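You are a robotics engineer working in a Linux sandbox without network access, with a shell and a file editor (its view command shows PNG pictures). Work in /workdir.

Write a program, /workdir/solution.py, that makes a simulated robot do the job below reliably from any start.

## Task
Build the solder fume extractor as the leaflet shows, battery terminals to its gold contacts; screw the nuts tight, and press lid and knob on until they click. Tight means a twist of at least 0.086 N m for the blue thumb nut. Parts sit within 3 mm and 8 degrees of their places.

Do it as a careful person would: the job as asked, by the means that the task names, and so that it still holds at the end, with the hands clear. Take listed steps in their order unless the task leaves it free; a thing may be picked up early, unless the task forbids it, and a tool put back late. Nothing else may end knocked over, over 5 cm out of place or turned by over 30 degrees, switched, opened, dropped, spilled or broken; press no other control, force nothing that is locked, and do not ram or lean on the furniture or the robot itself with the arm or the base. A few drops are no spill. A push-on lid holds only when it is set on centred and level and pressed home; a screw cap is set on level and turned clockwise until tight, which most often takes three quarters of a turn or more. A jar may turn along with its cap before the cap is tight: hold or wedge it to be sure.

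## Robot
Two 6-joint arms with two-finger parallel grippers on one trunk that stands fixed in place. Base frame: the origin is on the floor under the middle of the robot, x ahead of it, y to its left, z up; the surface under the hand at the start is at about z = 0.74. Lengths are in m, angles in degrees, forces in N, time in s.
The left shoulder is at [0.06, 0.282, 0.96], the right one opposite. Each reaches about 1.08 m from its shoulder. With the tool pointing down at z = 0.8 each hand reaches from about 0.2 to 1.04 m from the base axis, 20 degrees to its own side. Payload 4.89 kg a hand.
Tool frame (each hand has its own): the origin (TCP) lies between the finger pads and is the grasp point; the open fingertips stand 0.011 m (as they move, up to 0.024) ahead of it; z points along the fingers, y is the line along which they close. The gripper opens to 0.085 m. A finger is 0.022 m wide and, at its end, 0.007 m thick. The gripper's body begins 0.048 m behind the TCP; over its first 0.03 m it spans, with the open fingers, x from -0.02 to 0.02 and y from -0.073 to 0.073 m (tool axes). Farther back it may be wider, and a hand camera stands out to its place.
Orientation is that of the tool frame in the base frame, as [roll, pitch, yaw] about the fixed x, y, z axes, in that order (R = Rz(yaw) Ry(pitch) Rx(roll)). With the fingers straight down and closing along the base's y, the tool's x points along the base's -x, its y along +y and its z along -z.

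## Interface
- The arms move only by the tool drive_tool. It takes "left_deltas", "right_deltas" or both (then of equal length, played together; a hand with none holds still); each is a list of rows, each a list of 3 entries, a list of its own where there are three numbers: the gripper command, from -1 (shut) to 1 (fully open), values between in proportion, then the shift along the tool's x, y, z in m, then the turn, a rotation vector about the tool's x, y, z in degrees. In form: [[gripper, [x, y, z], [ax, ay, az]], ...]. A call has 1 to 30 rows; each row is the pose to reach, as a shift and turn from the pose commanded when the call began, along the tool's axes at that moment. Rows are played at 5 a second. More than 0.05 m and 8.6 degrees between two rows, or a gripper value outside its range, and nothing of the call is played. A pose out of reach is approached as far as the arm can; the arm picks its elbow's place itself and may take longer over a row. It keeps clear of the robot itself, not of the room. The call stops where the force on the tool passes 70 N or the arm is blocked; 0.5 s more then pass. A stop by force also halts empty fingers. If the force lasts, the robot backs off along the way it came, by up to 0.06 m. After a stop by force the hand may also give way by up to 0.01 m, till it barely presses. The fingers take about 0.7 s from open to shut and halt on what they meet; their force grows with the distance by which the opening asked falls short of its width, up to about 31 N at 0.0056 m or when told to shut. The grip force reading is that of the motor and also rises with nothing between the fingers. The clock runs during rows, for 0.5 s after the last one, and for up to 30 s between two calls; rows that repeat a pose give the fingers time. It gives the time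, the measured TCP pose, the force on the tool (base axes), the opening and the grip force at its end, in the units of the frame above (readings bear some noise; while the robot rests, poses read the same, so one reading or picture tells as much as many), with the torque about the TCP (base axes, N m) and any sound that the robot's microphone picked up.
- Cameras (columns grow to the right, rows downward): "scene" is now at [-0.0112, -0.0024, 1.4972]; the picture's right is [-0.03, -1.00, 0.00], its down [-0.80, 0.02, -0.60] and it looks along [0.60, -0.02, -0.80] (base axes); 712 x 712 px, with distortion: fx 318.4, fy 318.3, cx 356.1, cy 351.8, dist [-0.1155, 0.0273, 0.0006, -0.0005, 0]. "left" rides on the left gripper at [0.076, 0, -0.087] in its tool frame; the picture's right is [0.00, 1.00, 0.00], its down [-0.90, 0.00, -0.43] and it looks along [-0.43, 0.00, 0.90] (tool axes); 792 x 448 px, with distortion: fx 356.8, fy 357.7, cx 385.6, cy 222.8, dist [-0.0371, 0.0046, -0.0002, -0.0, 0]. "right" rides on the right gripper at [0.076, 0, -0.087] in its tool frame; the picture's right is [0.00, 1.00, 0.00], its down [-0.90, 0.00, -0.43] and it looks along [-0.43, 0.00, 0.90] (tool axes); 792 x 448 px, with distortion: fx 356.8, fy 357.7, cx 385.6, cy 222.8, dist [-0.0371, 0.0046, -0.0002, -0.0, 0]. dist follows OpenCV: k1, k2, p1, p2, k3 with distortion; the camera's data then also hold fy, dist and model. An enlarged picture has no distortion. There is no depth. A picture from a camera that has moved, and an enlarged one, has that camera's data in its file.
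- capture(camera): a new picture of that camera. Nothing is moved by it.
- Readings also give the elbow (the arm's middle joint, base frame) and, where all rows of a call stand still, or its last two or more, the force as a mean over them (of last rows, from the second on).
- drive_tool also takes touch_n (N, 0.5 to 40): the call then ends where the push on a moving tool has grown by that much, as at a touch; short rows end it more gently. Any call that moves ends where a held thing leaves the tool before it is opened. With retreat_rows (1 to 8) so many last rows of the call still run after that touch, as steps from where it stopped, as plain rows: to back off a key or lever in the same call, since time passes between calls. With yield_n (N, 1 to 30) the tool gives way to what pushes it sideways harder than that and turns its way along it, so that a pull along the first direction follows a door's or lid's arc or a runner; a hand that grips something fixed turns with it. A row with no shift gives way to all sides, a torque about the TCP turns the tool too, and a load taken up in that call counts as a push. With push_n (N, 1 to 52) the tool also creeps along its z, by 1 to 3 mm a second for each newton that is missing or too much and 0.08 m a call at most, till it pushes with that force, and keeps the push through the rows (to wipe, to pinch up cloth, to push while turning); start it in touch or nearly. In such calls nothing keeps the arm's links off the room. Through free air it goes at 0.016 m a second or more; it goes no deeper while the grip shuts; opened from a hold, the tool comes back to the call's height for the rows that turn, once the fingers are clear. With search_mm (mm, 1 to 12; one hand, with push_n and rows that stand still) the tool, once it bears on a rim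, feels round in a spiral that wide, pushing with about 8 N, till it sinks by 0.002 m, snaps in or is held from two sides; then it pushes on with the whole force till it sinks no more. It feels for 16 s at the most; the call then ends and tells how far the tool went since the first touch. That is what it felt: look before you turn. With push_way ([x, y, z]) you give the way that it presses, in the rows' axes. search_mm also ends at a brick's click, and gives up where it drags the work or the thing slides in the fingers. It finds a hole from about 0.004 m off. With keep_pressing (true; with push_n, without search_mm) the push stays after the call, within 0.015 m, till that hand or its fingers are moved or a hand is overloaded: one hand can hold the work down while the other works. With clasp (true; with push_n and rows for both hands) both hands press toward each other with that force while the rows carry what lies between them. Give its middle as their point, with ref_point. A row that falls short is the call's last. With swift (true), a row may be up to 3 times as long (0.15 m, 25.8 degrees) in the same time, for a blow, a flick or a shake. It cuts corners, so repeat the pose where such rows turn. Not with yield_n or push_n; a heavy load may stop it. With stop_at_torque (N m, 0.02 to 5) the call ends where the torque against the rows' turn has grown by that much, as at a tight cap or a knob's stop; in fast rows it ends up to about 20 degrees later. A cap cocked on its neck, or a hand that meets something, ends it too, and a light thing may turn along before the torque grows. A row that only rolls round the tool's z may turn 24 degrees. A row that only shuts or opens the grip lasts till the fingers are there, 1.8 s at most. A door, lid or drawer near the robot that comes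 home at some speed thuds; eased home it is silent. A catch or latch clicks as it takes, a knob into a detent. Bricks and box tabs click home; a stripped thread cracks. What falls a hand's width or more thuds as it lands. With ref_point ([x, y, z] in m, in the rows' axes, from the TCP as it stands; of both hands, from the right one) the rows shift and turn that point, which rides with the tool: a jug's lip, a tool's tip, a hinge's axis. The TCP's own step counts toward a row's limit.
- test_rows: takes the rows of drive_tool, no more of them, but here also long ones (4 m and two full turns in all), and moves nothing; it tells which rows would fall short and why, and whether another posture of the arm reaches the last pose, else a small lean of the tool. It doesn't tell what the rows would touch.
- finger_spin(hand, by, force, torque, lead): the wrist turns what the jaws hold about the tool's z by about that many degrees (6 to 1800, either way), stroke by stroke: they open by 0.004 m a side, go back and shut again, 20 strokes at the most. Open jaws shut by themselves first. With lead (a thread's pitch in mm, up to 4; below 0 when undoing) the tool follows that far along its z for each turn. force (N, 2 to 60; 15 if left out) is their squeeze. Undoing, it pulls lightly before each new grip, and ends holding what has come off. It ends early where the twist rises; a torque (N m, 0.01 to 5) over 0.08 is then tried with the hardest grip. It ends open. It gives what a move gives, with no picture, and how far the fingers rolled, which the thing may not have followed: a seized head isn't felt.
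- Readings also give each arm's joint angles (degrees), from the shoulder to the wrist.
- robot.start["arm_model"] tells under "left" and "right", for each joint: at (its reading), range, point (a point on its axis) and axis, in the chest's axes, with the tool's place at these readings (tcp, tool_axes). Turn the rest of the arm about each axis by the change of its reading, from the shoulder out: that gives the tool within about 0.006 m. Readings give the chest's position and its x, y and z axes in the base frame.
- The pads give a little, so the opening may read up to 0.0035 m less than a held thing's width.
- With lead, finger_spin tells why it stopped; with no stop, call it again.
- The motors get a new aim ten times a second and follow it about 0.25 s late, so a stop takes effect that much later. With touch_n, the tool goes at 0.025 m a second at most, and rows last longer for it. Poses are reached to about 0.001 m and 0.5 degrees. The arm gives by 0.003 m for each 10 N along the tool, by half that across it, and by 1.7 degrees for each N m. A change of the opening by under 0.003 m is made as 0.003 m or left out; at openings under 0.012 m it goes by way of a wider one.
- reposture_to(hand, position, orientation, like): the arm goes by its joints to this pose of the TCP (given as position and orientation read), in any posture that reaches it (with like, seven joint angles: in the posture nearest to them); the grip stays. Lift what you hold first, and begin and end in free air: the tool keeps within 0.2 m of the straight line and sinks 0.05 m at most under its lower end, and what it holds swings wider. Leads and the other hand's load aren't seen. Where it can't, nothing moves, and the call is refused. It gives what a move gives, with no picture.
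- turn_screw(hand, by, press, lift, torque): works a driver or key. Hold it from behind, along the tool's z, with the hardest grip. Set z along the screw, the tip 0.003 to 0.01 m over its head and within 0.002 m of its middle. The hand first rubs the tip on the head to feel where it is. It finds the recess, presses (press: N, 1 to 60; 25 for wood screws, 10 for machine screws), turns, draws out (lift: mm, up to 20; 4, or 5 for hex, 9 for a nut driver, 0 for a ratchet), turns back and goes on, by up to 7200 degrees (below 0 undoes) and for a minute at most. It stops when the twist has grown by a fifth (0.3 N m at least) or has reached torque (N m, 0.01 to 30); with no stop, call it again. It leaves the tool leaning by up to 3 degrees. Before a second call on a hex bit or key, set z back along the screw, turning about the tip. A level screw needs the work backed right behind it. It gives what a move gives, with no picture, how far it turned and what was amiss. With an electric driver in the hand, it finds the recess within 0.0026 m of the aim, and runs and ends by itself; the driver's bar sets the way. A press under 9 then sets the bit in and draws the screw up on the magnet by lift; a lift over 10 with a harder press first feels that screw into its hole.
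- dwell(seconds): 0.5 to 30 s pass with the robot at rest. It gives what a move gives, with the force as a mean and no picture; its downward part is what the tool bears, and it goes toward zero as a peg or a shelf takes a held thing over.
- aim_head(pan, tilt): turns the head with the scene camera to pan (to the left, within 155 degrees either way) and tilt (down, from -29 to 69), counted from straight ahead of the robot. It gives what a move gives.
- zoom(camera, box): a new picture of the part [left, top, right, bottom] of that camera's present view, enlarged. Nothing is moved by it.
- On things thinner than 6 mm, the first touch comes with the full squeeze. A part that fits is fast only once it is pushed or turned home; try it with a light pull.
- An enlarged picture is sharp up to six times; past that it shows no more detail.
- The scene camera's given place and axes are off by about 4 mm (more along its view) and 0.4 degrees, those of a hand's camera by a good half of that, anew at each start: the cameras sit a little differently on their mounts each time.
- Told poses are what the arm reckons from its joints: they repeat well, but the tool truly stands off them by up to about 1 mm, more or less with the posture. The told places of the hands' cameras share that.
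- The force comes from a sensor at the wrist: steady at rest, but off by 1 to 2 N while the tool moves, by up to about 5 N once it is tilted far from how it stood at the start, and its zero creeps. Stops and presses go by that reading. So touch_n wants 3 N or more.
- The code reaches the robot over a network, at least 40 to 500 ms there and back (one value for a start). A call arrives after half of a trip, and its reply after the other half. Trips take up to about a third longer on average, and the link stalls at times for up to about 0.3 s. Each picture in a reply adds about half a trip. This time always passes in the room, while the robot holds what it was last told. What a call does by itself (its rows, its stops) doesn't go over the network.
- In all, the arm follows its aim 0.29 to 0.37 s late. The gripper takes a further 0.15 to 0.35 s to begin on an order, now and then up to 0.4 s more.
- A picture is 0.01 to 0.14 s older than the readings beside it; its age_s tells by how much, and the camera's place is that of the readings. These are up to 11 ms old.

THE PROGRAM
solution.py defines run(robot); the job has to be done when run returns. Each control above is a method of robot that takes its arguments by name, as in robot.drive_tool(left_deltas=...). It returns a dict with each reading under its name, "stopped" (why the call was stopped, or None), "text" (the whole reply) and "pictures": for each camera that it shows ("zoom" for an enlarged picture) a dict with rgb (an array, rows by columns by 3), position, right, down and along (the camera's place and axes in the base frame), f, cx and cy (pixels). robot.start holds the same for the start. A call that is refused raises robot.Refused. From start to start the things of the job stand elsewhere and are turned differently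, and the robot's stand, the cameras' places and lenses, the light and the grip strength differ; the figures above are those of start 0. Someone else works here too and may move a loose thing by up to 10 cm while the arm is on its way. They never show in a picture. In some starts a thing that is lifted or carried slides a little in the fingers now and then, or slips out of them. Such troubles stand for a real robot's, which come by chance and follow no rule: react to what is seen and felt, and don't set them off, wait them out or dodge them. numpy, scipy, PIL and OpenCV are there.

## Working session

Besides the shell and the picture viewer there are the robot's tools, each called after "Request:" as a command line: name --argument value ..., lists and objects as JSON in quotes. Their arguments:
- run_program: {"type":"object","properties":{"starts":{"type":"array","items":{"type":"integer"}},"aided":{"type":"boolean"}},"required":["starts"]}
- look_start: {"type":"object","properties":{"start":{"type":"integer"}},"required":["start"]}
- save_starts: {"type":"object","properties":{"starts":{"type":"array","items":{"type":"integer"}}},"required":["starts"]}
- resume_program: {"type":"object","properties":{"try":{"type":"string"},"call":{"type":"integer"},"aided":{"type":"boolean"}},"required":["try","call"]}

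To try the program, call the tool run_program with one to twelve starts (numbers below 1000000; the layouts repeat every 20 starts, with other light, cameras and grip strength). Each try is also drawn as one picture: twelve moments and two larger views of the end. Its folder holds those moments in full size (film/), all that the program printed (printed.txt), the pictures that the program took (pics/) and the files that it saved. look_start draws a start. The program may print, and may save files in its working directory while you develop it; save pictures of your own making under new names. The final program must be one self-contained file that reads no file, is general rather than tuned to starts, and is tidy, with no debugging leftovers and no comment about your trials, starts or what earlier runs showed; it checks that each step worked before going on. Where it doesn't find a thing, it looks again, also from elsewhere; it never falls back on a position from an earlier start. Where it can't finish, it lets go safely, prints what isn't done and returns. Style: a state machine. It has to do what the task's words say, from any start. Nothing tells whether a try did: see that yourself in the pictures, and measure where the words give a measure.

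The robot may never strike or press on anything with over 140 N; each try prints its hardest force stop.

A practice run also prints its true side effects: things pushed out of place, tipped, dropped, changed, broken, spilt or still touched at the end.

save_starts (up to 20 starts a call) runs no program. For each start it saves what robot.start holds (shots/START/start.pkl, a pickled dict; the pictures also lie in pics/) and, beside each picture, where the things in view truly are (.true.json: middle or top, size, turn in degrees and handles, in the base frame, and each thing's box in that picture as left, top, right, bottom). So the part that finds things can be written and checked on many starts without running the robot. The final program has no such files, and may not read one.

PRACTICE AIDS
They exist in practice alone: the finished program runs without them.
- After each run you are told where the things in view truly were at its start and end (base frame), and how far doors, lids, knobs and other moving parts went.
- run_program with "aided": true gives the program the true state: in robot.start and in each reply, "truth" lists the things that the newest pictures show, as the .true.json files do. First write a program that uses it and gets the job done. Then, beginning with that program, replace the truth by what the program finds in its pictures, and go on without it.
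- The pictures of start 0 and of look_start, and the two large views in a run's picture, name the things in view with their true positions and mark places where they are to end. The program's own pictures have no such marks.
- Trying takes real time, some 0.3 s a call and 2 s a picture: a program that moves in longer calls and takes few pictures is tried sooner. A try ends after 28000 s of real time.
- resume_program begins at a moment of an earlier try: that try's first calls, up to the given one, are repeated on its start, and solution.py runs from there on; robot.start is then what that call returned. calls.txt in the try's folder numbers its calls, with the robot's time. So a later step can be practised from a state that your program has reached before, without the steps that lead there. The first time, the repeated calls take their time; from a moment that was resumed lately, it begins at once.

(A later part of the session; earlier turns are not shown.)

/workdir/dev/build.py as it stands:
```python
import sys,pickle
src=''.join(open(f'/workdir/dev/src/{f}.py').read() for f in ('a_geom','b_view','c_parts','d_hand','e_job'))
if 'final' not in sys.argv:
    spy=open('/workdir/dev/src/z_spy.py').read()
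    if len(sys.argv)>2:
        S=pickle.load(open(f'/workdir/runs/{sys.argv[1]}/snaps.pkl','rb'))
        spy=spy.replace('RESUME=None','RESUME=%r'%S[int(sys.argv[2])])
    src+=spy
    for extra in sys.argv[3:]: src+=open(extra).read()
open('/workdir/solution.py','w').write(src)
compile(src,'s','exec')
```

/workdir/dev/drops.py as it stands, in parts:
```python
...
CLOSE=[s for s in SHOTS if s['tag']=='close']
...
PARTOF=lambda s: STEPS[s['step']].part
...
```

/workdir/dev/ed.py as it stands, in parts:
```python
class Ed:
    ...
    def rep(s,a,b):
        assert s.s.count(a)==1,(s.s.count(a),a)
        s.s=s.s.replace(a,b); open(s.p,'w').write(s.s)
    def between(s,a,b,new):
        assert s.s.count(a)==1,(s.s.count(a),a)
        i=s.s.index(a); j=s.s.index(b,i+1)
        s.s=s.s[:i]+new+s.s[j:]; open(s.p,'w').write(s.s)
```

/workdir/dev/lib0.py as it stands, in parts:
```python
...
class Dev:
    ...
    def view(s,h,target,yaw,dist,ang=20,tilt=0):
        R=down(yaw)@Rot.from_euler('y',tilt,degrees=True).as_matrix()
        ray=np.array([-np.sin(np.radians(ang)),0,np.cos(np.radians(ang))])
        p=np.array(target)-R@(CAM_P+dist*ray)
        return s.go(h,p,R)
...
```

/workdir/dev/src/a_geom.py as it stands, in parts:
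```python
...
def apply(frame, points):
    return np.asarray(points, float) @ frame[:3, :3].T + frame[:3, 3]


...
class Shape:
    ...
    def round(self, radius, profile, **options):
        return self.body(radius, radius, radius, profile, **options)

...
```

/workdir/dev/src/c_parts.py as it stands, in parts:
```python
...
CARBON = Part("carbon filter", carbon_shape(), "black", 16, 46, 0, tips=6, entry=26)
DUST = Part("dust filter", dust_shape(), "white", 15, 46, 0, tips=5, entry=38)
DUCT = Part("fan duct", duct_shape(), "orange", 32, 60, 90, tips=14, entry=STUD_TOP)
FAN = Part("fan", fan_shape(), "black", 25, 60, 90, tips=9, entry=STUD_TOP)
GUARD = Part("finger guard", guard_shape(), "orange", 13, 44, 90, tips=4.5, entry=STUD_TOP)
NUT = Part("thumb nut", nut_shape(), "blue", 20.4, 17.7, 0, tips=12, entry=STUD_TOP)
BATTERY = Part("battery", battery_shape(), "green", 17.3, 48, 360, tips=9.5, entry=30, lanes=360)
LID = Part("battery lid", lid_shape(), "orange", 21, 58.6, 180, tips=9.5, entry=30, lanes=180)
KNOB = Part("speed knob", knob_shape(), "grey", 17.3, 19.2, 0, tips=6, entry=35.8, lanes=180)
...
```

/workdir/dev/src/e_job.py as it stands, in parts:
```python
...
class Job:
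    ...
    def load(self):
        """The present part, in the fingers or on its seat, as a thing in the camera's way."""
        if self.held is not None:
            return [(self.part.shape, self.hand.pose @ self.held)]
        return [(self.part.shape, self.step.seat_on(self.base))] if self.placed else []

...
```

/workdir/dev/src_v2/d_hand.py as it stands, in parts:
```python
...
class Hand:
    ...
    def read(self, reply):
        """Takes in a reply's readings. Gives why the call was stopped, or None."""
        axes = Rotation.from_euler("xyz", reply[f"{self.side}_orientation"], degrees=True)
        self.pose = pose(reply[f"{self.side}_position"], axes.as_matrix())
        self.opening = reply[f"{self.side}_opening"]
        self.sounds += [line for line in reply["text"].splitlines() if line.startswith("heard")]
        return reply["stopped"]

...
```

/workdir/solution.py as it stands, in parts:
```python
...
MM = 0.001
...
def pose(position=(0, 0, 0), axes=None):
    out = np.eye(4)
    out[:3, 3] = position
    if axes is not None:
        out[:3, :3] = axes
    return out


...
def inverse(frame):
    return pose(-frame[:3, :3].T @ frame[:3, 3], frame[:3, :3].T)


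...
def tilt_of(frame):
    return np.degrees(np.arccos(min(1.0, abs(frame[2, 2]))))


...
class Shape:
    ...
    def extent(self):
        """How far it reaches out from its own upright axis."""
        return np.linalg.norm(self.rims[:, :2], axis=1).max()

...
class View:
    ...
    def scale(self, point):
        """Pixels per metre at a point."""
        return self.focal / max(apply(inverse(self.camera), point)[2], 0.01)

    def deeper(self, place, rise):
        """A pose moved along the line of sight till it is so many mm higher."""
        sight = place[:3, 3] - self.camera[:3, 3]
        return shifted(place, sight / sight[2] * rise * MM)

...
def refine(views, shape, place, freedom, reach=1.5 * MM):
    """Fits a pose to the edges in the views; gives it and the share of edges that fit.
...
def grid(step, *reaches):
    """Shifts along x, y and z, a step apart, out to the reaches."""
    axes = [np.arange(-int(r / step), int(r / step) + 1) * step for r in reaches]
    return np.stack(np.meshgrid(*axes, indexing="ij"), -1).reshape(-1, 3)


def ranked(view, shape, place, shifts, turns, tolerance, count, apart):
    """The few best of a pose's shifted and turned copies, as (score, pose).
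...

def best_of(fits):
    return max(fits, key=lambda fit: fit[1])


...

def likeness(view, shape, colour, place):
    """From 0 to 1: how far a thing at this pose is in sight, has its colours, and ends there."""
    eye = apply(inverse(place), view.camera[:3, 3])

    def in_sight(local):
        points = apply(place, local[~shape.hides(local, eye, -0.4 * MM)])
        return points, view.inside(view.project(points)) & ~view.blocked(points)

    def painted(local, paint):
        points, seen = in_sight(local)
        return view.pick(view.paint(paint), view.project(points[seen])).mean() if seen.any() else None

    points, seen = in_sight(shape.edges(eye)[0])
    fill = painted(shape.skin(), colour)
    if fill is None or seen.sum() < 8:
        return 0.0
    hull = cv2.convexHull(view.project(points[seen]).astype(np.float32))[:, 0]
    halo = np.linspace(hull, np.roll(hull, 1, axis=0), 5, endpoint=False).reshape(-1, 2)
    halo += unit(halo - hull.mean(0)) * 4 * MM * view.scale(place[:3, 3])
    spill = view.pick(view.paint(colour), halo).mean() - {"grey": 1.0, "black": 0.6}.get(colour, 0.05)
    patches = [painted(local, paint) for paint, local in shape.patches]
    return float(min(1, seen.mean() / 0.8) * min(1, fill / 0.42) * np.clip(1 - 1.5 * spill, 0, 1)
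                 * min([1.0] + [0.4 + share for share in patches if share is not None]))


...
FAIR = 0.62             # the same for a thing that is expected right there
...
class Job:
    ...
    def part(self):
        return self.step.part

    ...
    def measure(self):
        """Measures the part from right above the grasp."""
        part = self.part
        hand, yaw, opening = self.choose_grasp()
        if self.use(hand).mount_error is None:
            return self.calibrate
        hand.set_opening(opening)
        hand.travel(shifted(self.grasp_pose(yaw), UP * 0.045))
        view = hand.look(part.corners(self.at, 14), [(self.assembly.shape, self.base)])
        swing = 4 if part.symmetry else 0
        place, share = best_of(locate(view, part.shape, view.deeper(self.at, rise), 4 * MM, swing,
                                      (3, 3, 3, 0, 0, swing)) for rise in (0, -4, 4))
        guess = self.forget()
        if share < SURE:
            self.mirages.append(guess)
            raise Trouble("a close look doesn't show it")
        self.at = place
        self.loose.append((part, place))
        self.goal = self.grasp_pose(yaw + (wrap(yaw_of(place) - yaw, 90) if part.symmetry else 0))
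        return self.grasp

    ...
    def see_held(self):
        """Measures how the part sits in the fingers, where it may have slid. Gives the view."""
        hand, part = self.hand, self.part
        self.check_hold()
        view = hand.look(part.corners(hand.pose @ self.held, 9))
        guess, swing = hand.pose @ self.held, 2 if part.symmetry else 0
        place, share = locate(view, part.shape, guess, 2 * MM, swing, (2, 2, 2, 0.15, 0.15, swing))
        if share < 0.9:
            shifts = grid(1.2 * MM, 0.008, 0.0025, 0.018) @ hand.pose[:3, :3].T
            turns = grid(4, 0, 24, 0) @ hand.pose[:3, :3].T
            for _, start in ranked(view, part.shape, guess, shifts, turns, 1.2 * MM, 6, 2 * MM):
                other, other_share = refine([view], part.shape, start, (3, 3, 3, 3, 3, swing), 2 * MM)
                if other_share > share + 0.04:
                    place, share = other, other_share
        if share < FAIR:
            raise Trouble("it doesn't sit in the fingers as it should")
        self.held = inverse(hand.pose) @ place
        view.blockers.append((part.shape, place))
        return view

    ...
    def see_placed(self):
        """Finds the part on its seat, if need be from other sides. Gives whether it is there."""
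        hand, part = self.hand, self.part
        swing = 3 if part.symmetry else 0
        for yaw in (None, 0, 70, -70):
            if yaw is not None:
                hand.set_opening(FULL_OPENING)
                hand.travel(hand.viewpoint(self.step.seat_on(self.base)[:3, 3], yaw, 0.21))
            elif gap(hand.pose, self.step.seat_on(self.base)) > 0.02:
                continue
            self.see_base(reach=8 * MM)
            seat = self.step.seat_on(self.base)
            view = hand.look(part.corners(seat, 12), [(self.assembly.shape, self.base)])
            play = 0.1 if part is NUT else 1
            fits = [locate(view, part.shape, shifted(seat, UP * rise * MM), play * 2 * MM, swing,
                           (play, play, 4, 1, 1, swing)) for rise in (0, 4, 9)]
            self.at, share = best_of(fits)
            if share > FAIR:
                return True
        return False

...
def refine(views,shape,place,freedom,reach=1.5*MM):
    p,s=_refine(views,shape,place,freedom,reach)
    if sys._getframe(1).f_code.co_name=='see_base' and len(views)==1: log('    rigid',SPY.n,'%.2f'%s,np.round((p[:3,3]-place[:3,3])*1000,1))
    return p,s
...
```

```bash
cd /workdir/dev; cat src/z_spy.py src/x_drop.py; cat drops.py; cat ed.py; cat env.py; cat bx.py; cat sumlog.py
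```

```text
# ==== development wrapper ====
import pickle, time, os, sys, traceback
LOGF=open('log.txt','w',buffering=1)
def log(*a): print(*a,file=LOGF)
np.set_printoptions(suppress=True,linewidth=200)
def show(p): return 'None' if p is None else '%s %s'%(np.round(p[:3,3]*1000,1),np.round(turn_of(p[:3,:3]),1))
TRUE={'base':'extractor base','carbon filter':'carbon filter','dust filter':'dust filter','fan duct':'fan duct','fan':'extractor fan','finger guard':'finger guard','battery':'nine volt battery','battery lid':'battery lid','speed knob':'speed knob','thumb nut':'blue thumb nut'}
JOB=None
class Spy:
    def __init__(s,r): s.r=r; s.start=r.start; s.Refused=r.Refused; s.n=0; s.t=0; s.truth={}; s.note(r.start)
    def note(s,out):
        seen={}
        for t in out.get('truth') or []: seen.setdefault(t['name'],[]).append(t)
        for n,ts in seen.items():
            old=s.truth.setdefault(n,[])
            for t in ts:
                c=np.array(t['centre'])
                if any(np.linalg.norm(c-o)<0.005 and abs(t.get('tilt',0)-ot)<4 for o,ot in old): continue
                mine=JOB and JOB.todo and TRUE[JOB.part.name]==n and JOB.held is not None
                first=len(old)<(4 if 'nut' in n else 1)
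                if not first and not mine or (t.get('tilt',0)>4 and n in TRUE.values()): log('   TRUTH',s.n,n,t['centre'],t.get('yaw'),'tilt',t.get('tilt'))
                old.append((c,t.get('tilt',0)))
    def __getattr__(s,name):
        def f(**k):
            out=getattr(s.r,name)(**k); s.n+=1; s.t=out.get('time',s.t); s.note(out)
            opts={a:b for a,b in k.items() if 'deltas' not in a}
            if name in('drive_tool','finger_spin','reposture_to'):
                h='left' if 'left_deltas' in k or k.get('hand')=='left' else 'right'
                lines=[l[:90].replace('the force on the tool changed by as much as was asked','touch').split('; the commanded')[0] for l in out['text'].split('\n') if not l.startswith(('left','right','chest','head','time'))]
                if opts or lines: log('     #',s.n,out['time'],h,opts,out[h+'_position'],out[h+'_orientation'],'F',out[h+'_contact_force'],out[h+'_opening'],('z %.1f'%(JOB.height()+1000*(out[h+'_position'][2]-JOB.hand.pose[2,3]))) if JOB and JOB.held is not None and JOB.base is not None else '',lines)
            return out
        return f
def overlay(tag,view,shape,place):
    img=(255*(view.rgb/255.)**0.75).astype(np.uint8)
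    for u,v in view.project(view.edges(shape,place)[0]): cv2.circle(img,(int(u*16),int(v*16)),14,(255,0,0),-1,cv2.LINE_AA,4)
    cv2.imwrite('f%03d_%s.jpg'%(SPY.n,tag),img[...,::-1])
_locate=locate
def locate(view,shape,guess,reach,swing,freedom):
    p,s=_locate(view,shape,guess,reach,swing,freedom)
    who=sys._getframe(1).f_code.co_name
    if who=='<genexpr>' or who=='<listcomp>': who=sys._getframe(2).f_code.co_name
    if who=='best_of': who=sys._getframe(3).f_code.co_name
    if who!='search':
        log('    locate',SPY.n,who,show(p),'%.2f'%s,'off',np.round((p[:3,3]-guess[:3,3])*1000,1))
        if s<0.62 and who in('see_base','see_held'): overlay(who,view,shape,p)
    return p,s
_refine=refine
def refine(views,shape,place,freedom,reach=1.5*MM):
    p,s=_refine(views,shape,place,freedom,reach)
    if sys._getframe(1).f_code.co_name=='see_base' and len(views)==1: log('    rigid',SPY.n,'%.2f'%s,np.round((p[:3,3]-place[:3,3])*1000,1))
    return p,s
_search=search
def search(view,part,*a,**k):
    r=_search(view,part,*a,**k)
    if r and r[0][0]>0.3 and sys._getframe(1).f_code.co_name not in('take_stock','<listcomp>'): log('    search',SPY.n,part.name,[('%.2f'%x[0],show(x[1])) for x in r[:2]])
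    return r
_calibrate=calibrate
def calibrate(s):
    m,miss=_calibrate(s); log('    mount',np.round(m[:3,3]*1000,2),np.round(turn_of(m[:3,:3]),3),'miss %.2f'%(miss*1000)); return m,miss
STATES=[n for n in 'survey scout calibrate approach measure grasp carry align insert press release verify screw recover finish retry regrip set_down tamp retrieve'.split() if hasattr(Job,n)]
def snapshot(job,name):
    names={id(v):k for k,v in globals().items() if isinstance(v,Part)}
    d={k:v for k,v in job.__dict__.items() if k not in('robot','hands','hand','todo','assembly','rigid','loose','leaflet')}
    return dict(state=name,d=d,side=job.hand.side,todo=len(job.todo),loose=[(names[id(p)],q) for p,q in job.loose],foot=[p for _,p in job.leaflet],
      hands=[dict(grip=h.grip,mount_error=h.mount_error,sounds=list(h.sounds),mount=h.mount) for h in job.hands])
SNAPS={}
def wrapstate(name):
    f=getattr(Job,name)
    def g(self):
        log('%s %s call %d t %.0f real %.0f'%(name.upper(),self.part.name if self.todo else '',SPY.n,SPY.t,time.time()-T0))
        SNAPS[SPY.n]=pickle.dumps(snapshot(self,name)); pickle.dump(SNAPS,open('snaps.pkl','wb'))
        try: r=f(self)
        except Exception as e:
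            log('  !!',repr(e)[:300]); raise
        if name in('survey','scout'): log('   base',show(self.base),[(p.name,np.round(q[:2,3]*1000),round(yaw_of(q))) for p,q in self.loose])
        if name=='verify' or name=='align': log('    base',show(self.base))
        if name=='screw': log('    rolled',self.rolled,self.home)
        if name=='align': log('    held',np.round(self.held[:3,3]*1000,2),'tilt %.1f'%tilt_of(self.held))
        return r
    g.__name__=name
    setattr(Job,name,g)
for n in STATES: wrapstate(n)
RESUME=None
def run(robot):
    global SPY,JOB,T0
    T0=time.time(); SPY=Spy(robot); job=JOB=Job(SPY)
    if RESUME:
        S=pickle.loads(RESUME); job.__dict__.update(S['d']); job.todo=list(STEPS[len(STEPS)-S['todo']:])
        for st in STEPS[:len(STEPS)-S['todo']]: job.assembly.shape.cover(st.part.shape,st.seat,False); job.rigid.cover(st.part.shape,st.seat,st.fixing!='lay')
        job.loose=[(globals()[n],q) for n,q in S['loose']]; job.leaflet=[(leaflet_shape(),p) for p in S['foot']]
        for h,d in zip(job.hands,S['hands']): h.__dict__.update(d)
        job.hand=job.hands[S['side']=='right']
        first=[getattr(job,S['state'])]; old=job.survey
        if S['state']!='survey': job.survey=lambda: (setattr(job,'survey',old),first[0]())[1]
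    job.run()
    log('END',len(job.todo),'left; t',SPY.t,'real %.0f'%(time.time()-T0))

# ==== dev: drop every part somewhere on its way and photograph it ====
import random
def run(robot):
    global SPY,JOB,T0
    T0=time.time(); SPY=Spy(robot); job=JOB=Job(SPY)
    rnd=random.Random(int(abs(robot.start['left_position'][0])*1e6)+int(abs(robot.start['right_position'][1])*1e7))
    build=rnd.random()<0.3; log('BUILD',build)
    shots=[]; last={}
    oldnote=SPY.note
    def note(out):
        if out.get('truth'): last['truth']=out['truth']
    SPY.note=note
    normal=Job.carry
    def shot(tag,target,yaw,dist,half,drop):
        h=job.hand; h.set_opening(FULL_OPENING); h.travel(h.viewpoint(np.array(target),yaw,dist))
        local=apply(inverse(h.pose@h.mount),around(level(target),half,half,0,20))
        px=h.lens['f']*local[:,:2]/np.maximum(local[:,2:],0.02)
        pic=zoom(SPY,h.side,px+[h.lens['cx'],h.lens['cy']],h.lens)
        shots.append(dict(tag=tag,n=SPY.n,side=h.side,pic=dict(pic),mount=h.mount,mount_error=h.mount_error,truth=last['truth'],base=job.base,
            built=5 if build and len(job.todo)<=7 else 0,step=12-len(job.todo),drop=drop,foot=[p for _,p in job.leaflet],loose=[(p.name,q) for p,q in job.loose]))
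        pickle.dump(shots,open('shots.pkl','wb'))
    def carry():
        if build and len(job.todo)>7: return normal(job)
        h=job.hand; job.twist=job.placement(h,job.held)[1]
        goal=job.over_seat(135); low=job.over_seat(job.part.entry+8)
        path=[]; start=h.pose
        for g in [h.above(p) for p in (h.pose,goal) if p[2,3]<TRAVEL_HEIGHT-MM]+[goal]:
            path+=h.line(start,g,0.03); start=g
        n=len(path); path+=[goal]*1+h.line(goal,low,0.02)+[low]*2
        k=rnd.randrange(1,len(path)-2)
        if k>20: h.play(path[:k-10]); path=path[k-10:]; k=10
        steps=[inverse(h.pose)@g for g in path[:k+3]]
        shut=h.grip; h.set_opening((job.part.width+10)*MM)
        rows=[[shut if i<k else h.grip,s[:3,3].tolist(),turn_of(s[:3,:3]).tolist()] for i,s in enumerate(steps)]
        h.read(SPY.drive_tool(**{h.side+'_deltas':rows}))
        drop=path[k]@job.held; job.held=None
        h.move(h.above(h.pose))
        name=TRUE[job.part.name]
        shot('wide',[*drop[:2,3],TABLE],0,0.30,130,drop)
        known=[q[:3,3] for p,q in job.loose if p is job.part]+job.__dict__.setdefault('gone',[])*(job.part is NUT)
        T=[t for t in last['truth'] if t['name']==name and all(np.linalg.norm(np.array(t['centre'])[:2]-q[:2])>0.008 for q in known)]
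        if T:
            t=min(T,key=lambda t:np.linalg.norm(np.array(t['centre'])[:2]-drop[:2,3]))
            if job.part is NUT: job.gone.append(np.array(t['centre']))
            log('DROP',job.part.name,'from',np.round(drop[:3,3]*1000),'to',t['centre'],'size',t['size'],'yaw',t['yaw'],'tilt',t['tilt'],t['foot_top_z'],'inbase',np.round(apply(inverse(job.base),t['centre'])*1000))
            for yaw in (0,rnd.choice((-70,70))): shot('close',t['centre'],yaw,0.22,55,drop); shots[-1]['t']=t
            pickle.dump(shots,open('shots.pkl','wb'))
        else: log('DROP',job.part.name,'from',np.round(drop[:3,3]*1000),'NOT SEEN')
        return skip
    def skip():
        job.todo.pop(0); job.begin_step(); job.held=None
        if job.todo and job.base_lost: return job.survey
        return (job.resume() or skip) if job.todo else None
    Job.carry=lambda self: carry()
    state=job.survey
    while state:
        try: state=state()
        except (Trouble,robot.Refused) as e:
            log('SKIP',e); job.hand.work_fingers(job.hand.opening+8*MM); job.hand.move(job.hand.above(job.hand.pose)); state=skip
    for h in job.hands: h.park()
    SPY.aim_head(pan=0,tilt=50)
    lens=SPY.capture(camera="scene")["pictures"]["scene"]
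    for y in (0.31, 0.07, -0.17, -0.41):
        pic=zoom(SPY,"scene",View(lens).project(around(level([0.58,y,TABLE]),280,200,0,20)),lens)
        shots.append(dict(tag='head',y=y,pic=dict(pic),truth=last['truth'],base=job.base,built=5*build,foot=[p for _,p in job.leaflet]))
    pickle.dump(shots,open('shots.pkl','wb'))
    log('END')
exec(open('/workdir/dev/env.py').read())
SHOTS=[]
for f in sorted(glob.glob('/workdir/runs/01[45]_start*/shots.pkl')):
    for s in pickle.load(open(f,'rb')):
        s['run']=f.split('/')[-2][-2:]; SHOTS.append(s)
def sview(s):
    v=View(s['pic'],s.get('mount_error'))
    if 'mount' in s: v.blockers.append((finger_shape(FULL_OPENING),v.told@inverse(s['mount'])))
    return v
CLOSE=[s for s in SHOTS if s['tag']=='close']
def crop(s,half=0.045,size=260,img=None):
    v=sview(s); c=v.project(np.array(s['t']['centre'])); r=half*v.scale(np.array(s['t']['centre']))
    img=(255*(v.rgb/255.)**0.75).astype(np.uint8) if img is None else img
    M=np.array([[size/2/r,0,size/2-c[0]*size/2/r],[0,size/2/r,size/2-c[1]*size/2/r]])
    out=cv2.warpAffine(img,M,(size,size),flags=cv2.INTER_AREA)
    cv2.putText(out,'%s/%d t%d'%(s['run'],s['n'],s['t']['tilt']),(3,14),0,0.45,(255,255,0),1,cv2.LINE_AA)
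    return out
def sheet(imgs,cols,path):
    imgs=list(imgs); imgs+=[imgs[0]*0]*(-len(imgs)%cols)
    Image.fromarray(np.vstack([np.hstack(imgs[i:i+cols]) for i in range(0,len(imgs),cols)])).save(path)
PARTOF=lambda s: STEPS[s['step']].part
def world(s):
    sh=base_shape()
    for st in STEPS[:s['built']]: sh.cover(st.part.shape,st.seat,False)
    return [(sh,s['base'])]+[(leaflet_shape(),p) for p in s['foot']]
def pair(run,n):
    k=[i for i,s in enumerate(CLOSE) if s['run']==run and s['n']==n][0]; return CLOSE[k],CLOSE[k+1]
class Ed:
    def __init__(s,p): s.p='/workdir/dev/src/'+p+'.py'; s.s=open(s.p).read()
    def rep(s,a,b):
        assert s.s.count(a)==1,(s.s.count(a),a)
        s.s=s.s.replace(a,b); open(s.p,'w').write(s.s)
    def between(s,a,b,new):
        assert s.s.count(a)==1,(s.s.count(a),a)
        i=s.s.index(a); j=s.s.index(b,i+1)
        s.s=s.s[:i]+new+s.s[j:]; open(s.p,'w').write(s.s)
import sys,pickle,glob,time,os,json
from PIL import Image
for f in ('a_geom','b_view','c_parts','d_hand'):
    exec(compile(open(f'/workdir/dev/src/{f}.py').read(),f'/workdir/dev/src/{f}.py','exec'))
from mont import montage
TRUE={'base':'extractor base','carbon filter':'carbon filter','dust filter':'dust filter','fan duct':'fan duct','fan':'extractor fan','finger guard':'finger guard','battery':'nine volt battery','battery lid':'battery lid','speed knob':'speed knob','thumb nut':'blue thumb nut'}
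def draw(view,shape,place,img=None,col=(255,0,0),r=14):
    img=(255*(view.rgb/255.)**0.75).astype(np.uint8) if img is None else img
    pts=view.edges(shape,place)[0]
    for u,v in view.project(pts): cv2.circle(img,(int(u*16),int(v*16)),r,col,-1,cv2.LINE_AA,4)
    return img
def show(p): return '%s %s'%(np.round(p[:3,3]*1000,1),np.round(turn_of(p[:3,:3]),1))
np.set_printoptions(suppress=True,linewidth=200)
def loadpic(path):
    d=json.load(open(path[:-4]+'.json')); d['rgb']=np.array(Image.open(path).convert('RGB')); return d
def zooms(run): return sorted(glob.glob(f'/workdir/runs/{run}/pics/*_zoom.png'),key=lambda p:int(os.path.basename(p).split('_')[0]))

def runviews(run):
    """call number -> (picture path, snapshot before it)"""
    calls=[int(l.split()[0]) for l in open(f'/workdir/runs/{run}/calls.txt') if l.split()[-1]=='zoom']
    S={k:pickle.loads(v) for k,v in pickle.load(open(f'/workdir/runs/{run}/snaps.pkl','rb')).items()}
    out={}
    for c,p in zip(calls,zooms(run)):
        k=max(k for k in S if k<c); out[c]=(p,S[k])
    return out
def handview(p,S,opening=None,held=None):
    h=S['hands'][S['side']=='right']
    v=View(loadpic(p),h['mount_error']); tool=v.told@inverse(h['mount'])
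    st=STEPS[len(STEPS)-S['todo']]
    op=(st.part.width*MM if S['d']['held'] is not None else (h['grip']+1)/2*FULL_OPENING)
    v.blockers.append((finger_shape(op),tool))
    if S['d']['held'] is not None: v.blockers.append((st.part.shape,tool@S['d']['held']))
    return v,tool
def assembly(S,edges=True):
    sh=base_shape()
    for st in STEPS[:len(STEPS)-S['todo']]: sh.cover(st.part.shape,st.seat,edges or st.fixing=='screw')
    return sh
import sys
src=''.join(open(f'/workdir/dev/src/{f}.py').read() for f in ['a_geom','b_view','c_parts','d_hand','e_job','z_spy']+sys.argv[1:])
open('/workdir/solution.py','w').write(src); compile(src,'s','exec')
import sys,glob,re
for d in sorted(glob.glob(f'/workdir/runs/{sys.argv[1]}_*')):
    L=open(d+'/log.txt').read().split('\n')
    print('==',d.split('/')[-1],[l for l in L if l.startswith('END')])
    state=''
    for l in L:
        if re.match(r'[A-Z]{4}',l): state=l.split(' t ')[0]
        if l.startswith('  !!') or l.startswith(('RETRY','TAMP','SET_DOWN','REGRIP')): print('   ',state,'|',l.strip()[:120] if l.startswith('  !!') else '')
        elif 'TRUTH' in l and '-t' in sys.argv: print('       ',state,'|',l.strip())
        elif 'heard' in l and 'snap' not in l: print('   ',state,'|',l[l.index('heard'):][:100])
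```

```bash
cd /workdir/dev; cat t_m1.py; echo ------; cat t_m2.py; echo -----; cat t_u2.py; ls /workdir/runs | tr '\n' ' '; df -h /workdir | tail -1
```

```text
# measure / see_held / see_placed on stored views: all fits, with their error against the known geometry
exec(open('env.py').read())
import re
from multiprocessing import Pool
def job(run):
    R=runviews(run); out=[]; seen=set()
    for l in open(f'../runs/{run}/log.txt'):
        m=re.match(r'\s+locate (\d+) (measure|see_held|see_placed)',l)
        if not m or int(m.group(1)) in seen: continue
        c=int(m.group(1)); seen.add(c); who=m.group(2); p,S=R[c]; d=S['d']; st=STEPS[12-S['todo']]; part=st.part
        if part not in (NUT,KNOB,DUST,CARBON) and c%3: continue
        if part is NUT and c%2: continue
        v,tool=handview(p,S)
        swing=3 if part.symmetry else 0
        if who=='measure':
            g=d['at']; z=0.744; v.blockers.append((assembly(S),d['base']))
            F=[locate(v,part.shape,v.deeper(g,r),4*MM,swing,(3,3,3,0,0,swing)) for r in (0,-4,4)]
        elif who=='see_held':
            if S['state']!='align' or d['misses']: continue
            v.blockers.pop(); g=tool@d['held']; z=g[2,3]+0.744-d['at'][2,3]
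            F=[locate(v,part.shape,v.deeper(g,r),2*MM,swing,(2,2,2,.15,.15,swing)) for r in (0,-2.5,2.5)]
        else:
            if st.fixing!='lay' and not d['home']: continue
            g=st.seat_on(d['base']); z=g[2,3]; v.blockers.append((assembly(S),d['base'])); play=0.1 if part is NUT else 1
            F=[locate(v,part.shape,shifted(g,UP*r*MM),play*2*MM,swing,(play,play,4,1,1,swing)) for r in (0,4,9)]
        out.append((run,c,who,part.name,(g[2,3]-z)*1000,[((f[0][2,3]-z)*1000,f[1]) for f in F]))
    return out
runs=[f'012_start{k}' for k in range(40,52)]+['014_start60','014_start61']+[f'015_start{k}' for k in range(62,72)]
with Pool(2) as P: res=sum(P.map(job,runs,1),[])
pickle.dump(res,open('v/m1.pkl','wb'))
------
import pickle,numpy as np
res=pickle.load(open('v/m1.pkl','rb'))
for who in ('measure','see_held','see_placed'):
  for name in sorted(set(r[3] for r in res)):
    R=[r for r in res if r[2]==who and r[3]==name]
    if not R: continue
    line='%-10s %-13s n=%2d'%(who,name,len(R))
    for pen in (None,0,0.015):
        B=[r[5][0] if pen is None else max(r[5],key=lambda f:f[1]-pen*abs(f[0]-r[4])) for r in R]
        z=np.array([b[0] for b in B]); s=np.array([b[1] for b in B])
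        line+=' | z %+.1f [%+.1f %+.1f] s %.2f/%.2f'%(np.median(z),z.min(),z.max(),np.median(s),s.min())
    print(line)
-----
exec(open('drops.py').read())
def sweep(samples,make,vals):
    for val in vals:
        sh=make(*val); out=[]
        for V,pl in samples:
            best=0
            for k in range(2):
                pl,s=refine(V,sh,pl,(5,5,5,10,10,10),1.2*MM)
            w=[edge_equations(v,sh,pl,0.45*MM) for v in V]
            out.append(np.mean([np.mean(np.exp(-(x[1]/(0.2*MM))**2)*(x[2]>0.05)) for x in w]))
        print(val,np.round(np.mean(out),3),np.round(out,2))
def fit(A,B,sh,tilt):
    V=[sview(A),sview(B)]; c=np.array(A['t']['centre']); part=PARTOF(A)
    T=np.array([turn_of(turn([0,0,y])@turn([tilt,0,0])) for y in range(0,360,10)])
    mid=np.array([0,0,part.height/2*MM]); F=[]
    for t in T:
        st=turned(pose(c-mid),t,mid)
        if tilt==180 and not part.symmetry and F: break
        F.append(refine(V,sh,st,(2,2,2,4,4,4),2*MM))
    return V,best_of(F)[0]
P=[(CLOSE[i],CLOSE[i+1]) for i in range(0,len(CLOSE),2)]
nut=lambda stem,hole,low: drum_shape(8.85, [(0, low), (0, 19.2), (1.0, 20.4)], 0.8, stem=stem, bevels=True).disc(2.31, 20.4).disc(hole, 0)
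S=[fit(A,B,nut(4.8,2.4,8.3),A['t']['tilt']) for A,B in P if PARTOF(A) is NUT and A['t']['tilt'] in (90,180)][:10]
sweep(S,nut,[(s,2.4,8.3) for s in (4.3,4.5,4.7,4.9)]+[(4.6,h,8.3) for h in (2.1,2.7,3)]+[(4.6,2.4,l) for l in (8,8.6)])
lid=lambda w: box_shape(18.19, 29.36, 0, 21, 0.25).mark(18.19-w,29.36-w, 0, 0)
S=[fit(A,B,lid(2),180) for A,B in P if PARTOF(A) is LID and A['t']['tilt']==180]
sweep(S,lid,[(1.6,),(1.8,),(2,),(2.2,),(2.4,)])
knob=lambda r,h: drum_shape(r, [(0, 0), (r-9.48, 15.4), (r-8.43, 17.3)], 0.8).disc(8.43, 17.3).disc(h,0)
S=[fit(A,B,knob(9.8,3.8),A['t']['tilt']) for A,B in P if PARTOF(A) is KNOB and A['t']['tilt']>80]
sweep(S,knob,[(r,3.8) for r in (9.48,9.7,9.9,10.1)]+[(9.9,h) for h in (3.2,3.5,4.1)])
A,B=pair('69',52); S=[([sview(A),sview(B)],pickle.load(open('v/fit69_52.pkl','rb')))]
sweep(S,lambda r: drum_shape(23.05, [(0, 2.9), (0, 14.1), (0.9, 15)], 1.5, stem=r),[(19.4,),(19.7,),(20,),(20.3,)])
A,B=pair('66',85); S=[([sview(A),sview(B)],pickle.load(open('v/fit66_85.pkl','rb')))]
sweep(S,lambda r: frame_shape(25, 28.23).disc(r, 0),[(12,),(12.3,),(12.6,),(12.9,)])
002_start0 003_start0 004_start0 004_start1 005_start0 006_start0 007_start20 007_start21 007_start22 007_start23 007_start24 007_start25 007_start26 007_start27 007_start28 007_start29 007_start30 007_start31 008_start0 009_start0 010_start32 010_start33 011_start32 012_start40 012_start41 012_start42 012_start43 012_start44 012_start45 012_start46 012_start47 012_start48 012_start49 012_start50 012_start51 013_start60 013_start61 013_start62 013_start63 013_start64 013_start65 013_start66 013_start67 013_start68 013_start69 013_start70 013_start71 014_start60 014_start61 015_start62 015_start63 015_start64 015_start65 015_start66 015_start67 015_start68 015_start69 015_start70 015_start71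 /dev/vda        252G  3.9G   78G   5% /
```

```bash
cd /workdir/dev; cat > e1.py <<'EOF'
from ed import Ed
e=Ed('b_view')
e.between('def best_of(fits):','def likeness(','''def best_of(fits, guess=None):
    """The best of some fits. With a guess, those that are higher, lower or tilted count for less."""
    def merit(fit):
        if guess is None:
            return fit[1]
        off = inverse(guess) @ fit[0]
        return fit[1] - min(0.015 * abs(off[2, 3]) / MM, 0.08) - 0.006 * tilt_of(off)

    return max(fits, key=merit)


def locate(view, shape, guess, reach, swing, freedom):
    """Finds a thing within a reach (m) and a swing (degrees) of a guess; gives pose and fit."""
    step = max(reach / 14, 0.5 * MM, 0.8 / view.scale(guess[:3, 3]))
    turns = grid(np.degrees(1.5 * step / shape.extent()), 0, 0, swing)
    starts = ranked(view, shape, guess, grid(step, reach, reach, 0), turns, step, 3, 1.6 * step)
    return best_of(refine([view], shape, start, freedom, max(1.5 * step, 1.2 * MM)) for _, start in starts)


''')
e=Ed('e_job')
e.rep('''        place, share = best_of(locate(view, part.shape, view.deeper(self.at, rise), 4 * MM, swing,
                                      (3, 3, 3, 0, 0, swing)) for rise in (0, -4, 4))
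''','''        fits = [locate(view, part.shape, view.deeper(self.at, rise), 4 * MM, swing, (3, 3, 3, 0, 0, swing))
                for rise in (0, -4, 4)]
        place, share = best_of(fits, self.at)
''')
e.between('        place, share = locate(view, part.shape, guess, 2 * MM, swing, (2, 2, 2, 0.15','        if share < FAIR:','''        fits = [locate(view, part.shape, view.deeper(guess, rise), 2 * MM, swing, (2, 2, 2, 0.15, 0.15, swing))
                for rise in (0, -2.5, 2.5)]
        if best_of(fits)[1] < 0.9:
            shifts = grid(1.2 * MM, 0.008, 0.0025, 0.018) @ hand.pose[:3, :3].T
            turns = grid(4, 0, 24, 0) @ hand.pose[:3, :3].T
            fits += [refine([view], part.shape, start, (3, 3, 3, 3, 3, swing), 2 * MM)
                     for _, start in ranked(view, part.shape, guess, shifts, turns, 1.2 * MM, 6, 2 * MM)]
        place, share = best_of(fits, guess)
''')
e.rep("            self.at, share = best_of(fits)\n","            self.at, share = best_of(fits, seat)\n")
EOF
python3 e1.py && python3 build.py final && tail -3 ../solution.py && cp -r src src_v3
```

```text
def run(robot):
    Job(robot).run()
```

Request:
run_program --starts '[72,73]'

```text
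start 72: the program ran to its end; ended at 1286 s after 377 calls; force stops 0; side effects: none; picture: runs/016_start72/film.png
truly, at the start (base frame, m): extractor base middle [0.641, -0.014, 0.787], turned 89.0 degrees; carbon filter middle [0.715, -0.224, 0.752], turned -91.0 degrees; dust filter middle [0.713, -0.306, 0.751], turned -91.0 degrees; fan duct middle [0.597, 0.239, 0.76], turned -90.0 degrees; extractor fan middle [0.597, 0.145, 0.756], turned -90.0 degrees; finger guard middle [0.701, 0.239, 0.75], turned -90.0 degrees; nine volt battery middle [0.609, -0.212, 0.752], turned -91.0 degrees; battery lid middle [0.608, -0.276, 0.754], turned -91.0 degrees; speed knob middle [0.606, -0.338, 0.752], turned -91.0 degrees; blue thumb nut middle [0.672, 0.173, 0.754], turned -90.0 degrees; blue thumb nut middle [0.722, 0.173, 0.754], turned -90.0 degrees; blue thumb nut middle [0.672, 0.123, 0.754], turned -90.0 degrees; blue thumb nut middle [0.722, 0.123, 0.754], turned -90.0 degrees; fan parts tray middle [0.649, 0.192, 0.746], turned -90.0 degrees; filter parts tray middle [0.656, -0.275, 0.746], turned -91.0 degrees; fume extractor leaflet middle [0.905, 0.001, 0.873], turned -97.0 degrees
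truly, at the end (base frame, m): extractor base middle [0.64, -0.014, 0.787], turned 89.0 degrees; carbon filter middle [0.639, -0.056, 0.77], turned -93.0 degrees; fan duct middle [0.639, -0.057, 0.778], turned -91.0 degrees; extractor fan middle [0.639, -0.056, 0.806], turned -92.0 degrees; finger guard middle [0.639, -0.057, 0.825], turned -92.0 degrees; battery lid middle [0.641, 0.016, 0.773], turned -92.0 degrees; speed knob middle [0.642, 0.056, 0.774], turned -3.0 degrees; blue thumb nut middle [0.663, -0.082, 0.832], turned -115.0 degrees; blue thumb nut middle [0.613, -0.08, 0.832], turned -127.0 degrees; blue thumb nut middle [0.615, -0.03, 0.832], turned -127.0 degrees; blue thumb nut middle [0.665, -0.032, 0.832], turned -124.0 degrees; orange workshop t-shirt middle [0.659, -0.539, 0.776], its own corners (two of the hem, then the upper outer ends) [[0.663, -0.458, 0.742], [0.682, -0.534, 0.741], [0.561, -0.555, 0.741], [0.732, -0.478, 0.743]], the middle of its top edge [0.607, -0.629, 0.742], 17% lying open; yellow plug middle [0.477, 0.635, 0.746], turned -90.0 degrees; filter parts tray middle [0.656, -0.275, 0.746], turned -91.0 degrees; fan parts tray middle [0.649, 0.192, 0.746], turned -90.0 degrees
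The fume extractor is built.

start 73: the program ran to its end; ended at 1284 s after 398 calls; force stops 0; side effects: none; picture: runs/016_start73/film.png
truly, at the start (base frame, m): extractor base middle [0.644, -0.124, 0.787], turned 9.0 degrees; carbon filter middle [0.707, -0.25, 0.752], turned -90.0 degrees; dust filter middle [0.707, -0.332, 0.751], turned -90.0 degrees; fan duct middle [0.612, 0.197, 0.76], turned -92.0 degrees; extractor fan middle [0.609, 0.103, 0.756], turned -92.0 degrees; finger guard middle [0.716, 0.194, 0.75], turned -92.0 degrees; nine volt battery middle [0.609, -0.233, 0.752], turned -143.0 degrees; battery lid middle [0.601, -0.304, 0.754], turned -90.0 degrees; speed knob middle [0.601, -0.366, 0.752], turned -90.0 degrees; blue thumb nut middle [0.685, 0.129, 0.754], turned -92.0 degrees; blue thumb nut middle [0.735, 0.127, 0.754], turned -92.0 degrees; blue thumb nut middle [0.684, 0.079, 0.754], turned -92.0 degrees; blue thumb nut middle [0.734, 0.077, 0.754], turned -92.0 degrees; filter parts tray middle [0.649, -0.302, 0.746], turned -90.0 degrees; fan parts tray middle [0.662, 0.148, 0.746], turned -92.0 degrees; orange workshop t-shirt middle [0.659, -0.589, 0.776], its own corners (two of the hem, then the upper outer ends) [[0.663, -0.508, 0.742], [0.682, -0.584, 0.741], [0.561, -0.605, 0.741], [0.732, -0.528, 0.743]], the middle of its top edge [0.607, -0.679, 0.742], 17% lying open
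truly, at the end (base frame, m): extractor base middle [0.642, -0.125, 0.787], turned 9.0 degrees; carbon filter middle [0.601, -0.132, 0.77], turned -81.0 degrees; dust filter middle [0.601, -0.133, 0.782], turned -81.0 degrees; fan duct middle [0.6, -0.132, 0.778], turned -81.0 degrees; extractor fan middle [0.6, -0.131, 0.806], turned -81.0 degrees; finger guard middle [0.601, -0.133, 0.825], turned -81.0 degrees; nine volt battery middle [0.672, -0.121, 0.77], turned 9.0 degrees; battery lid middle [0.672, -0.12, 0.773], turned -171.0 degrees; speed knob middle [0.711, -0.114, 0.774], turned -82.0 degrees; blue thumb nut middle [0.621, -0.103, 0.832], turned -110.0 degrees; blue thumb nut middle [0.629, -0.152, 0.832], turned -116.0 degrees; blue thumb nut middle [0.58, -0.16, 0.832], turned -114.0 degrees; blue thumb nut middle [0.572, -0.111, 0.832], turned -122.0 degrees; yellow plug middle [0.477, 0.585, 0.746], turned -90.0 degrees; orange workshop t-shirt middle [0.659, -0.589, 0.776], its own corners (two of the hem, then the upper outer ends) [[0.663, -0.508, 0.742], [0.682, -0.584, 0.741], [0.561, -0.605, 0.741], [0.732, -0.528, 0.743]], the middle of its top edge [0.607, -0.679, 0.742], 17% lying open; filter parts tray middle [0.649, -0.302, 0.746], turned -90.0 degrees
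fan: a close look doesn't show it
The fume extractor is built.
```

```bash
cd /workdir/dev; cat > t_d0.py <<'EOF'
exec(open('drops.py').read())
P=[(CLOSE[i],CLOSE[i+1]) for i in range(0,len(CLOSE),2)]
for name in [p.name for p in (CARBON,DUST,DUCT,FAN,GUARD,NUT,BATTERY,LID,KNOB)]:
    print(name)
    out=[]
    for A,B in P:
        if PARTOF(A).name!=name: continue
        t=A['t']; c=np.array(t['centre']); ib=apply(inverse(A['base']),c)*1000
        on=abs(ib[0])<95 and abs(ib[1])<52
        out.append('%s/%d t%d z%d d%d%s'%(A['run'],A['n'],t['tilt'],(c[2]-.74)*1000,np.linalg.norm(c[:2]-A['drop'][:2,3])*1000,' B' if on else ''))
    print('   ',' | '.join(out))
EOF
python3 t_d0.py; grep -h "NOT SEEN" ../runs/01[45]*/log.txt; grep -B6 -A3 "left the tool" ../runs/01[02]_*/log.txt | cut -c1-230 | head -60
```

```text
carbon filter
    62/36 t7 z33 d6 B | 64/36 t0 z30 d1 B | 65/37 t0 z30 d4 B | 67/36 t0 z8 d1 | 69/36 t0 z12 d39 | 70/36 t0 z12 d0
dust filter
    62/52 t0 z7 d75 | 64/52 t61 z22 d2 | 65/58 t0 z42 d4 B | 66/42 t0 z11 d52 | 67/52 t0 z29 d0 B | 69/52 t147 z18 d68 | 70/52 t0 z29 d3 B
fan duct
    62/79 t0 z20 d21 | 64/81 t22 z46 d48 B | 65/85 t46 z40 d20 | 66/69 t0 z20 d1 | 67/79 t170 z23 d94 | 69/84 t10 z39 d42 B | 70/79 t30 z33 d15 | 71/61 t30 z33 d9
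fan
    62/95 t0 z46 d1 B | 64/97 t0 z16 d18 | 66/85 t169 z19 d138 | 67/95 t0 z16 d15 | 69/100 t0 z105 d1 B | 71/77 t90 z40 d80
finger guard
    62/111 t0 z99 d1 B | 64/113 t164 z12 d67 | 65/109 t0 z99 d3 B | 66/102 t0 z99 d3 B | 67/111 t28 z24 d11 | 69/116 t0 z125 d0 B | 70/104 t0 z43 d2 B | 71/93 t28 z24 d5
thumb nut
    60/166 t90 z13 d116 | 60/182 t180 z14 d33 | 60/198 t90 z13 d122 | 60/216 t90 z9 d91 | 61/178 t90 z13 d163 | 61/194 t90 z13 d71 | 61/211 t180 z14 d37 | 62/128 t180 z14 d52 | 62/144 t90 z9 d208 | 62/162 t180 z10 d100 | 62/178 t90 z9 d15 | 64/129 t180 z10 d83 | 64/145 t90 z9 d70 | 64/161 t90 z13 d21 | 64/177 t90 z13 d29 | 65/127 t0 z32 d14 B | 65/145 t180 z14 d43 | 65/161 t0 z14 d0 | 65/177 t90 z13 d42 | 66/118 t90 z13 d146 | 66/135 t0 z117 d3 B | 66/151 t180 z10 d44 | 66/170 t90 z13 d24 | 67/151 t0 z32 d4 B | 68/172 t0 z95 d0 B | 68/188 t7 z94 d17 B | 68/205 t90 z13 d207 | 68/221 t90 z9 d97 | 69/132 t0 z14 d18 | 69/149 t90 z9 d85 | 69/168 t180 z14 d43 | 69/184 t5 z14 d7 | 70/120 t90 z9 d90 | 70/136 t90 z13 d193 | 70/152 t180 z10 d50 | 70/168 t180 z10 d57
battery
    60/233 t90 z35 d32 B | 61/236 t90 z13 d21 | 62/197 t0 z30 d0 B | 64/194 t90 z13 d59 | 65/194 t0 z12 d166 | 66/188 t0 z8 d20 | 67/168 t180 z8 d50 | 68/241 t180 z8 d103 | 69/205 t90 z39 d7 B | 70/185 t0 z12 d3 | 71/142 t90 z35 d3 B
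battery lid
    60/250 t12 z37 d2 B | 61/256 t180 z10 d124 | 62/213 t0 z34 d0 B | 63/98 t180 z10 d78 | 64/210 t166 z20 d22 | 66/204 t180 z10 d141 | 67/185 t0 z34 d0 B | 68/257 t0 z34 d0 B | 69/221 t0 z14 d4 | 70/201 t0 z14 d219 | 71/159 t90 z18 d43
speed knob
    60/267 t0 z12 d13 | 61/272 t180 z8 d40 | 62/230 t0 z35 d1 B | 65/218 t0 z12 d2 | 66/220 t0 z12 d5 | 67/201 t92 z10 d39 | 69/239 t180 z12 d84 | 70/217 t92 z32 d33 B | 71/176 t0 z35 d1 B
../runs/012_start46/log.txt-CARRY thumb nut call 180 t 374 real 622
../runs/012_start46/log.txt-    locate 182 see_base [570.8 -75.2 740.2] [  -0.     0.  -154.1] 0.79 off [ 0.4 -0.4  0.2]
../runs/012_start46/log.txt-    rigid 182 0.55 [-0.1  0.1 -0. ]
../runs/012_start46/log.txt-  !! Trouble("the base isn't where it was")
../runs/012_start46/log.txt-RECOVER thumb nut call 182 t 377 real 627
../runs/012_start46/log.txt-SCOUT thumb nut call 183 t 379 real 629
../runs/012_start46/log.txt:     # 190 408.3 left {} [0.3553, -0.1945, 0.9522] [179.8, 0.1, 179.9] F [0.0, 0.2, 0.6] 0.0083 z 175.3 ['heard: thud', 'stopped in row 10 (left hand): the held thing left the tool']
../runs/012_start46/log.txt:  !! Trouble('the left hand was stopped: stopped in row 10 (left hand): the held thing left the tool; the commanded pose is now the measured one')
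../runs/012_start46/log.txt-RECOVER thumb nut call 190 t 408 real 682
../runs/012_start46/log.txt-   TRUTH 191 blue thumb nut [0.354, -0.197, 0.75] -102.0 tilt 0
../runs/012_start46/log.txt-SURVEY thumb nut call 192 t 412 real 684
--
../runs/012_start48/log.txt-    locate 114 measure [547.4 146.  744.3] [ 0.  -0.   0.1] 0.98 off [0.3 0.3 0.1]
../runs/012_start48/log.txt-    locate 114 measure [547.4 146.  744.3] [ 0.  -0.   0.1] 0.98 off [-1.6  0.3  4.1]
../runs/012_start48/log.txt-    locate 114 measure [547.4 146.  744.3] [ 0.  -0.   0.1] 0.98 off [ 2.2  0.2 -3.9]
../runs/012_start48/log.txt-GRASP fan call 114 t 236 real 454
../runs/012_start48/log.txt-     # 116 240.3 left {'touch_n': 4} [0.5478, 0.1455, 0.7728] [-180.0, -0.1, 180.0] F [0.7, -0.4, 0.2] 0.0738  []
../runs/012_start48/log.txt-CARRY fan call 121 t 247 real 461
../runs/012_start48/log.txt:     # 122 248.5 left {} [0.5471, 0.1461, 0.9041] [-179.9, 0.3, -179.6] F [0.7, -0.9, 0.5] 0.05 z 135.5 ['stopped in row 4 (left hand): the held thing left the tool']
../runs/012_start48/log.txt:  !! Trouble('the left hand was stopped: stopped in row 4 (left hand): the held thing left the tool; the commanded pose is now the measured one')
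../runs/012_start48/log.txt-RECOVER fan call 122 t 248 real 462
../runs/012_start48/log.txt-SURVEY fan call 124 t 251 real 465
../runs/012_start48/log.txt-   base [638.1 -21.4 740. ] [ -0.   -0.  -86.9] [('battery lid', array([ 561., -282.]), -90), ('battery', array([ 558., -217.]), -90), ('fan', array([551., 121.]), 12), ('finger guard', array([658., 228
```

```bash
cd /workdir/dev; cat > t_l0.py <<'EOF'
import glob,json,numpy as np
names=set()
for k in range(20):
    fs=glob.glob(f'/workdir/shots/{k}/pics/*scene*.true.json')+glob.glob(f'/workdir/shots/{k}/*scene*.true.json')
    T=json.load(open(fs[0])); T=T if isinstance(T,list) else T.get('things',T)
    d={t['name']:t for t in T}; names|=set(d)
    c=lambda n:(np.round(np.array(d[n].get('centre',d[n].get('middle')))[:2]*1000).astype(int).tolist() if n in d else None)
    print(k,'base',c('extractor base'),round(d['extractor base']['yaw']),'fan',c('fan parts tray'),'filt',c('filter parts tray'),'leaf',c('fume extractor leaflet'),'shirt',c('orange workshop t-shirt'))
print(names)
EOF
python3 t_l0.py
```

```text
0 base [570, -40] -37 fan [599, 192] filt [602, -269] leaf None shirt [609, -539]
1 base [566, -36] 131 fan [599, 192] filt [599, -252] leaf [870, 45] shirt None
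2 base [666, 17] 153 fan [699, 242] filt [697, -203] leaf None shirt [709, -489]
3 base [610, 11] -15 fan [599, 192] filt [599, -252] leaf [876, -36] shirt None
4 base [627, -42] 6 fan [607, 196] filt [603, -291] leaf [866, 11] shirt None
5 base [555, -53] -22 fan [599, 192] filt [599, -252] leaf [863, -64] shirt None
6 base [569, -74] -154 fan [596, 145] filt [603, -334] leaf [854, -6] shirt None
7 base [620, -151] 26 fan [652, 90] filt [642, -387] leaf [895, -166] shirt None
8 base [638, -22] -87 fan [599, 192] filt [603, -270] leaf [843, -88] shirt None
9 base [660, -20] -99 fan [649, 192] filt [649, -252] leaf [883, -38] shirt None
10 base [648, -34] -165 fan [649, 192] filt [650, -262] leaf None shirt [659, -539]
11 base [663, -59] -175 fan [649, 142] filt [649, -302] leaf [903, 12] shirt None
12 base [641, -14] 89 fan [649, 192] filt [656, -275] leaf None shirt None
13 base [644, -124] 9 fan [662, 148] filt [649, -302] leaf [925, -38] shirt None
14 base [619, -40] -17 fan [599, 192] filt [599, -252] leaf None shirt [609, -539]
15 base [581, -19] -144 fan [599, 192] filt [602, -276] leaf [853, -5] shirt None
16 base [586, -26] -157 fan [601, 192] filt [601, -257] leaf [833, -60] shirt None
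17 base [611, -109] -163 fan [663, 146] filt [649, -302] leaf [883, 19] shirt None
18 base [707, 18] -93 fan [699, 242] filt [699, -202] leaf None shirt None
19 base [574, -51] 0 fan [606, 150] filt [599, -319] leaf [876, -38] shirt None
{'orange workshop t-shirt', 'blue thumb nut', 'finger guard', 'battery lid', 'speed knob', 'extractor base', 'fan parts tray', 'yellow plug', 'fan duct', 'fume extractor leaflet', 'extractor fan', 'dust filter', 'carbon filter', 'nine volt battery', 'filter parts tray'}
```

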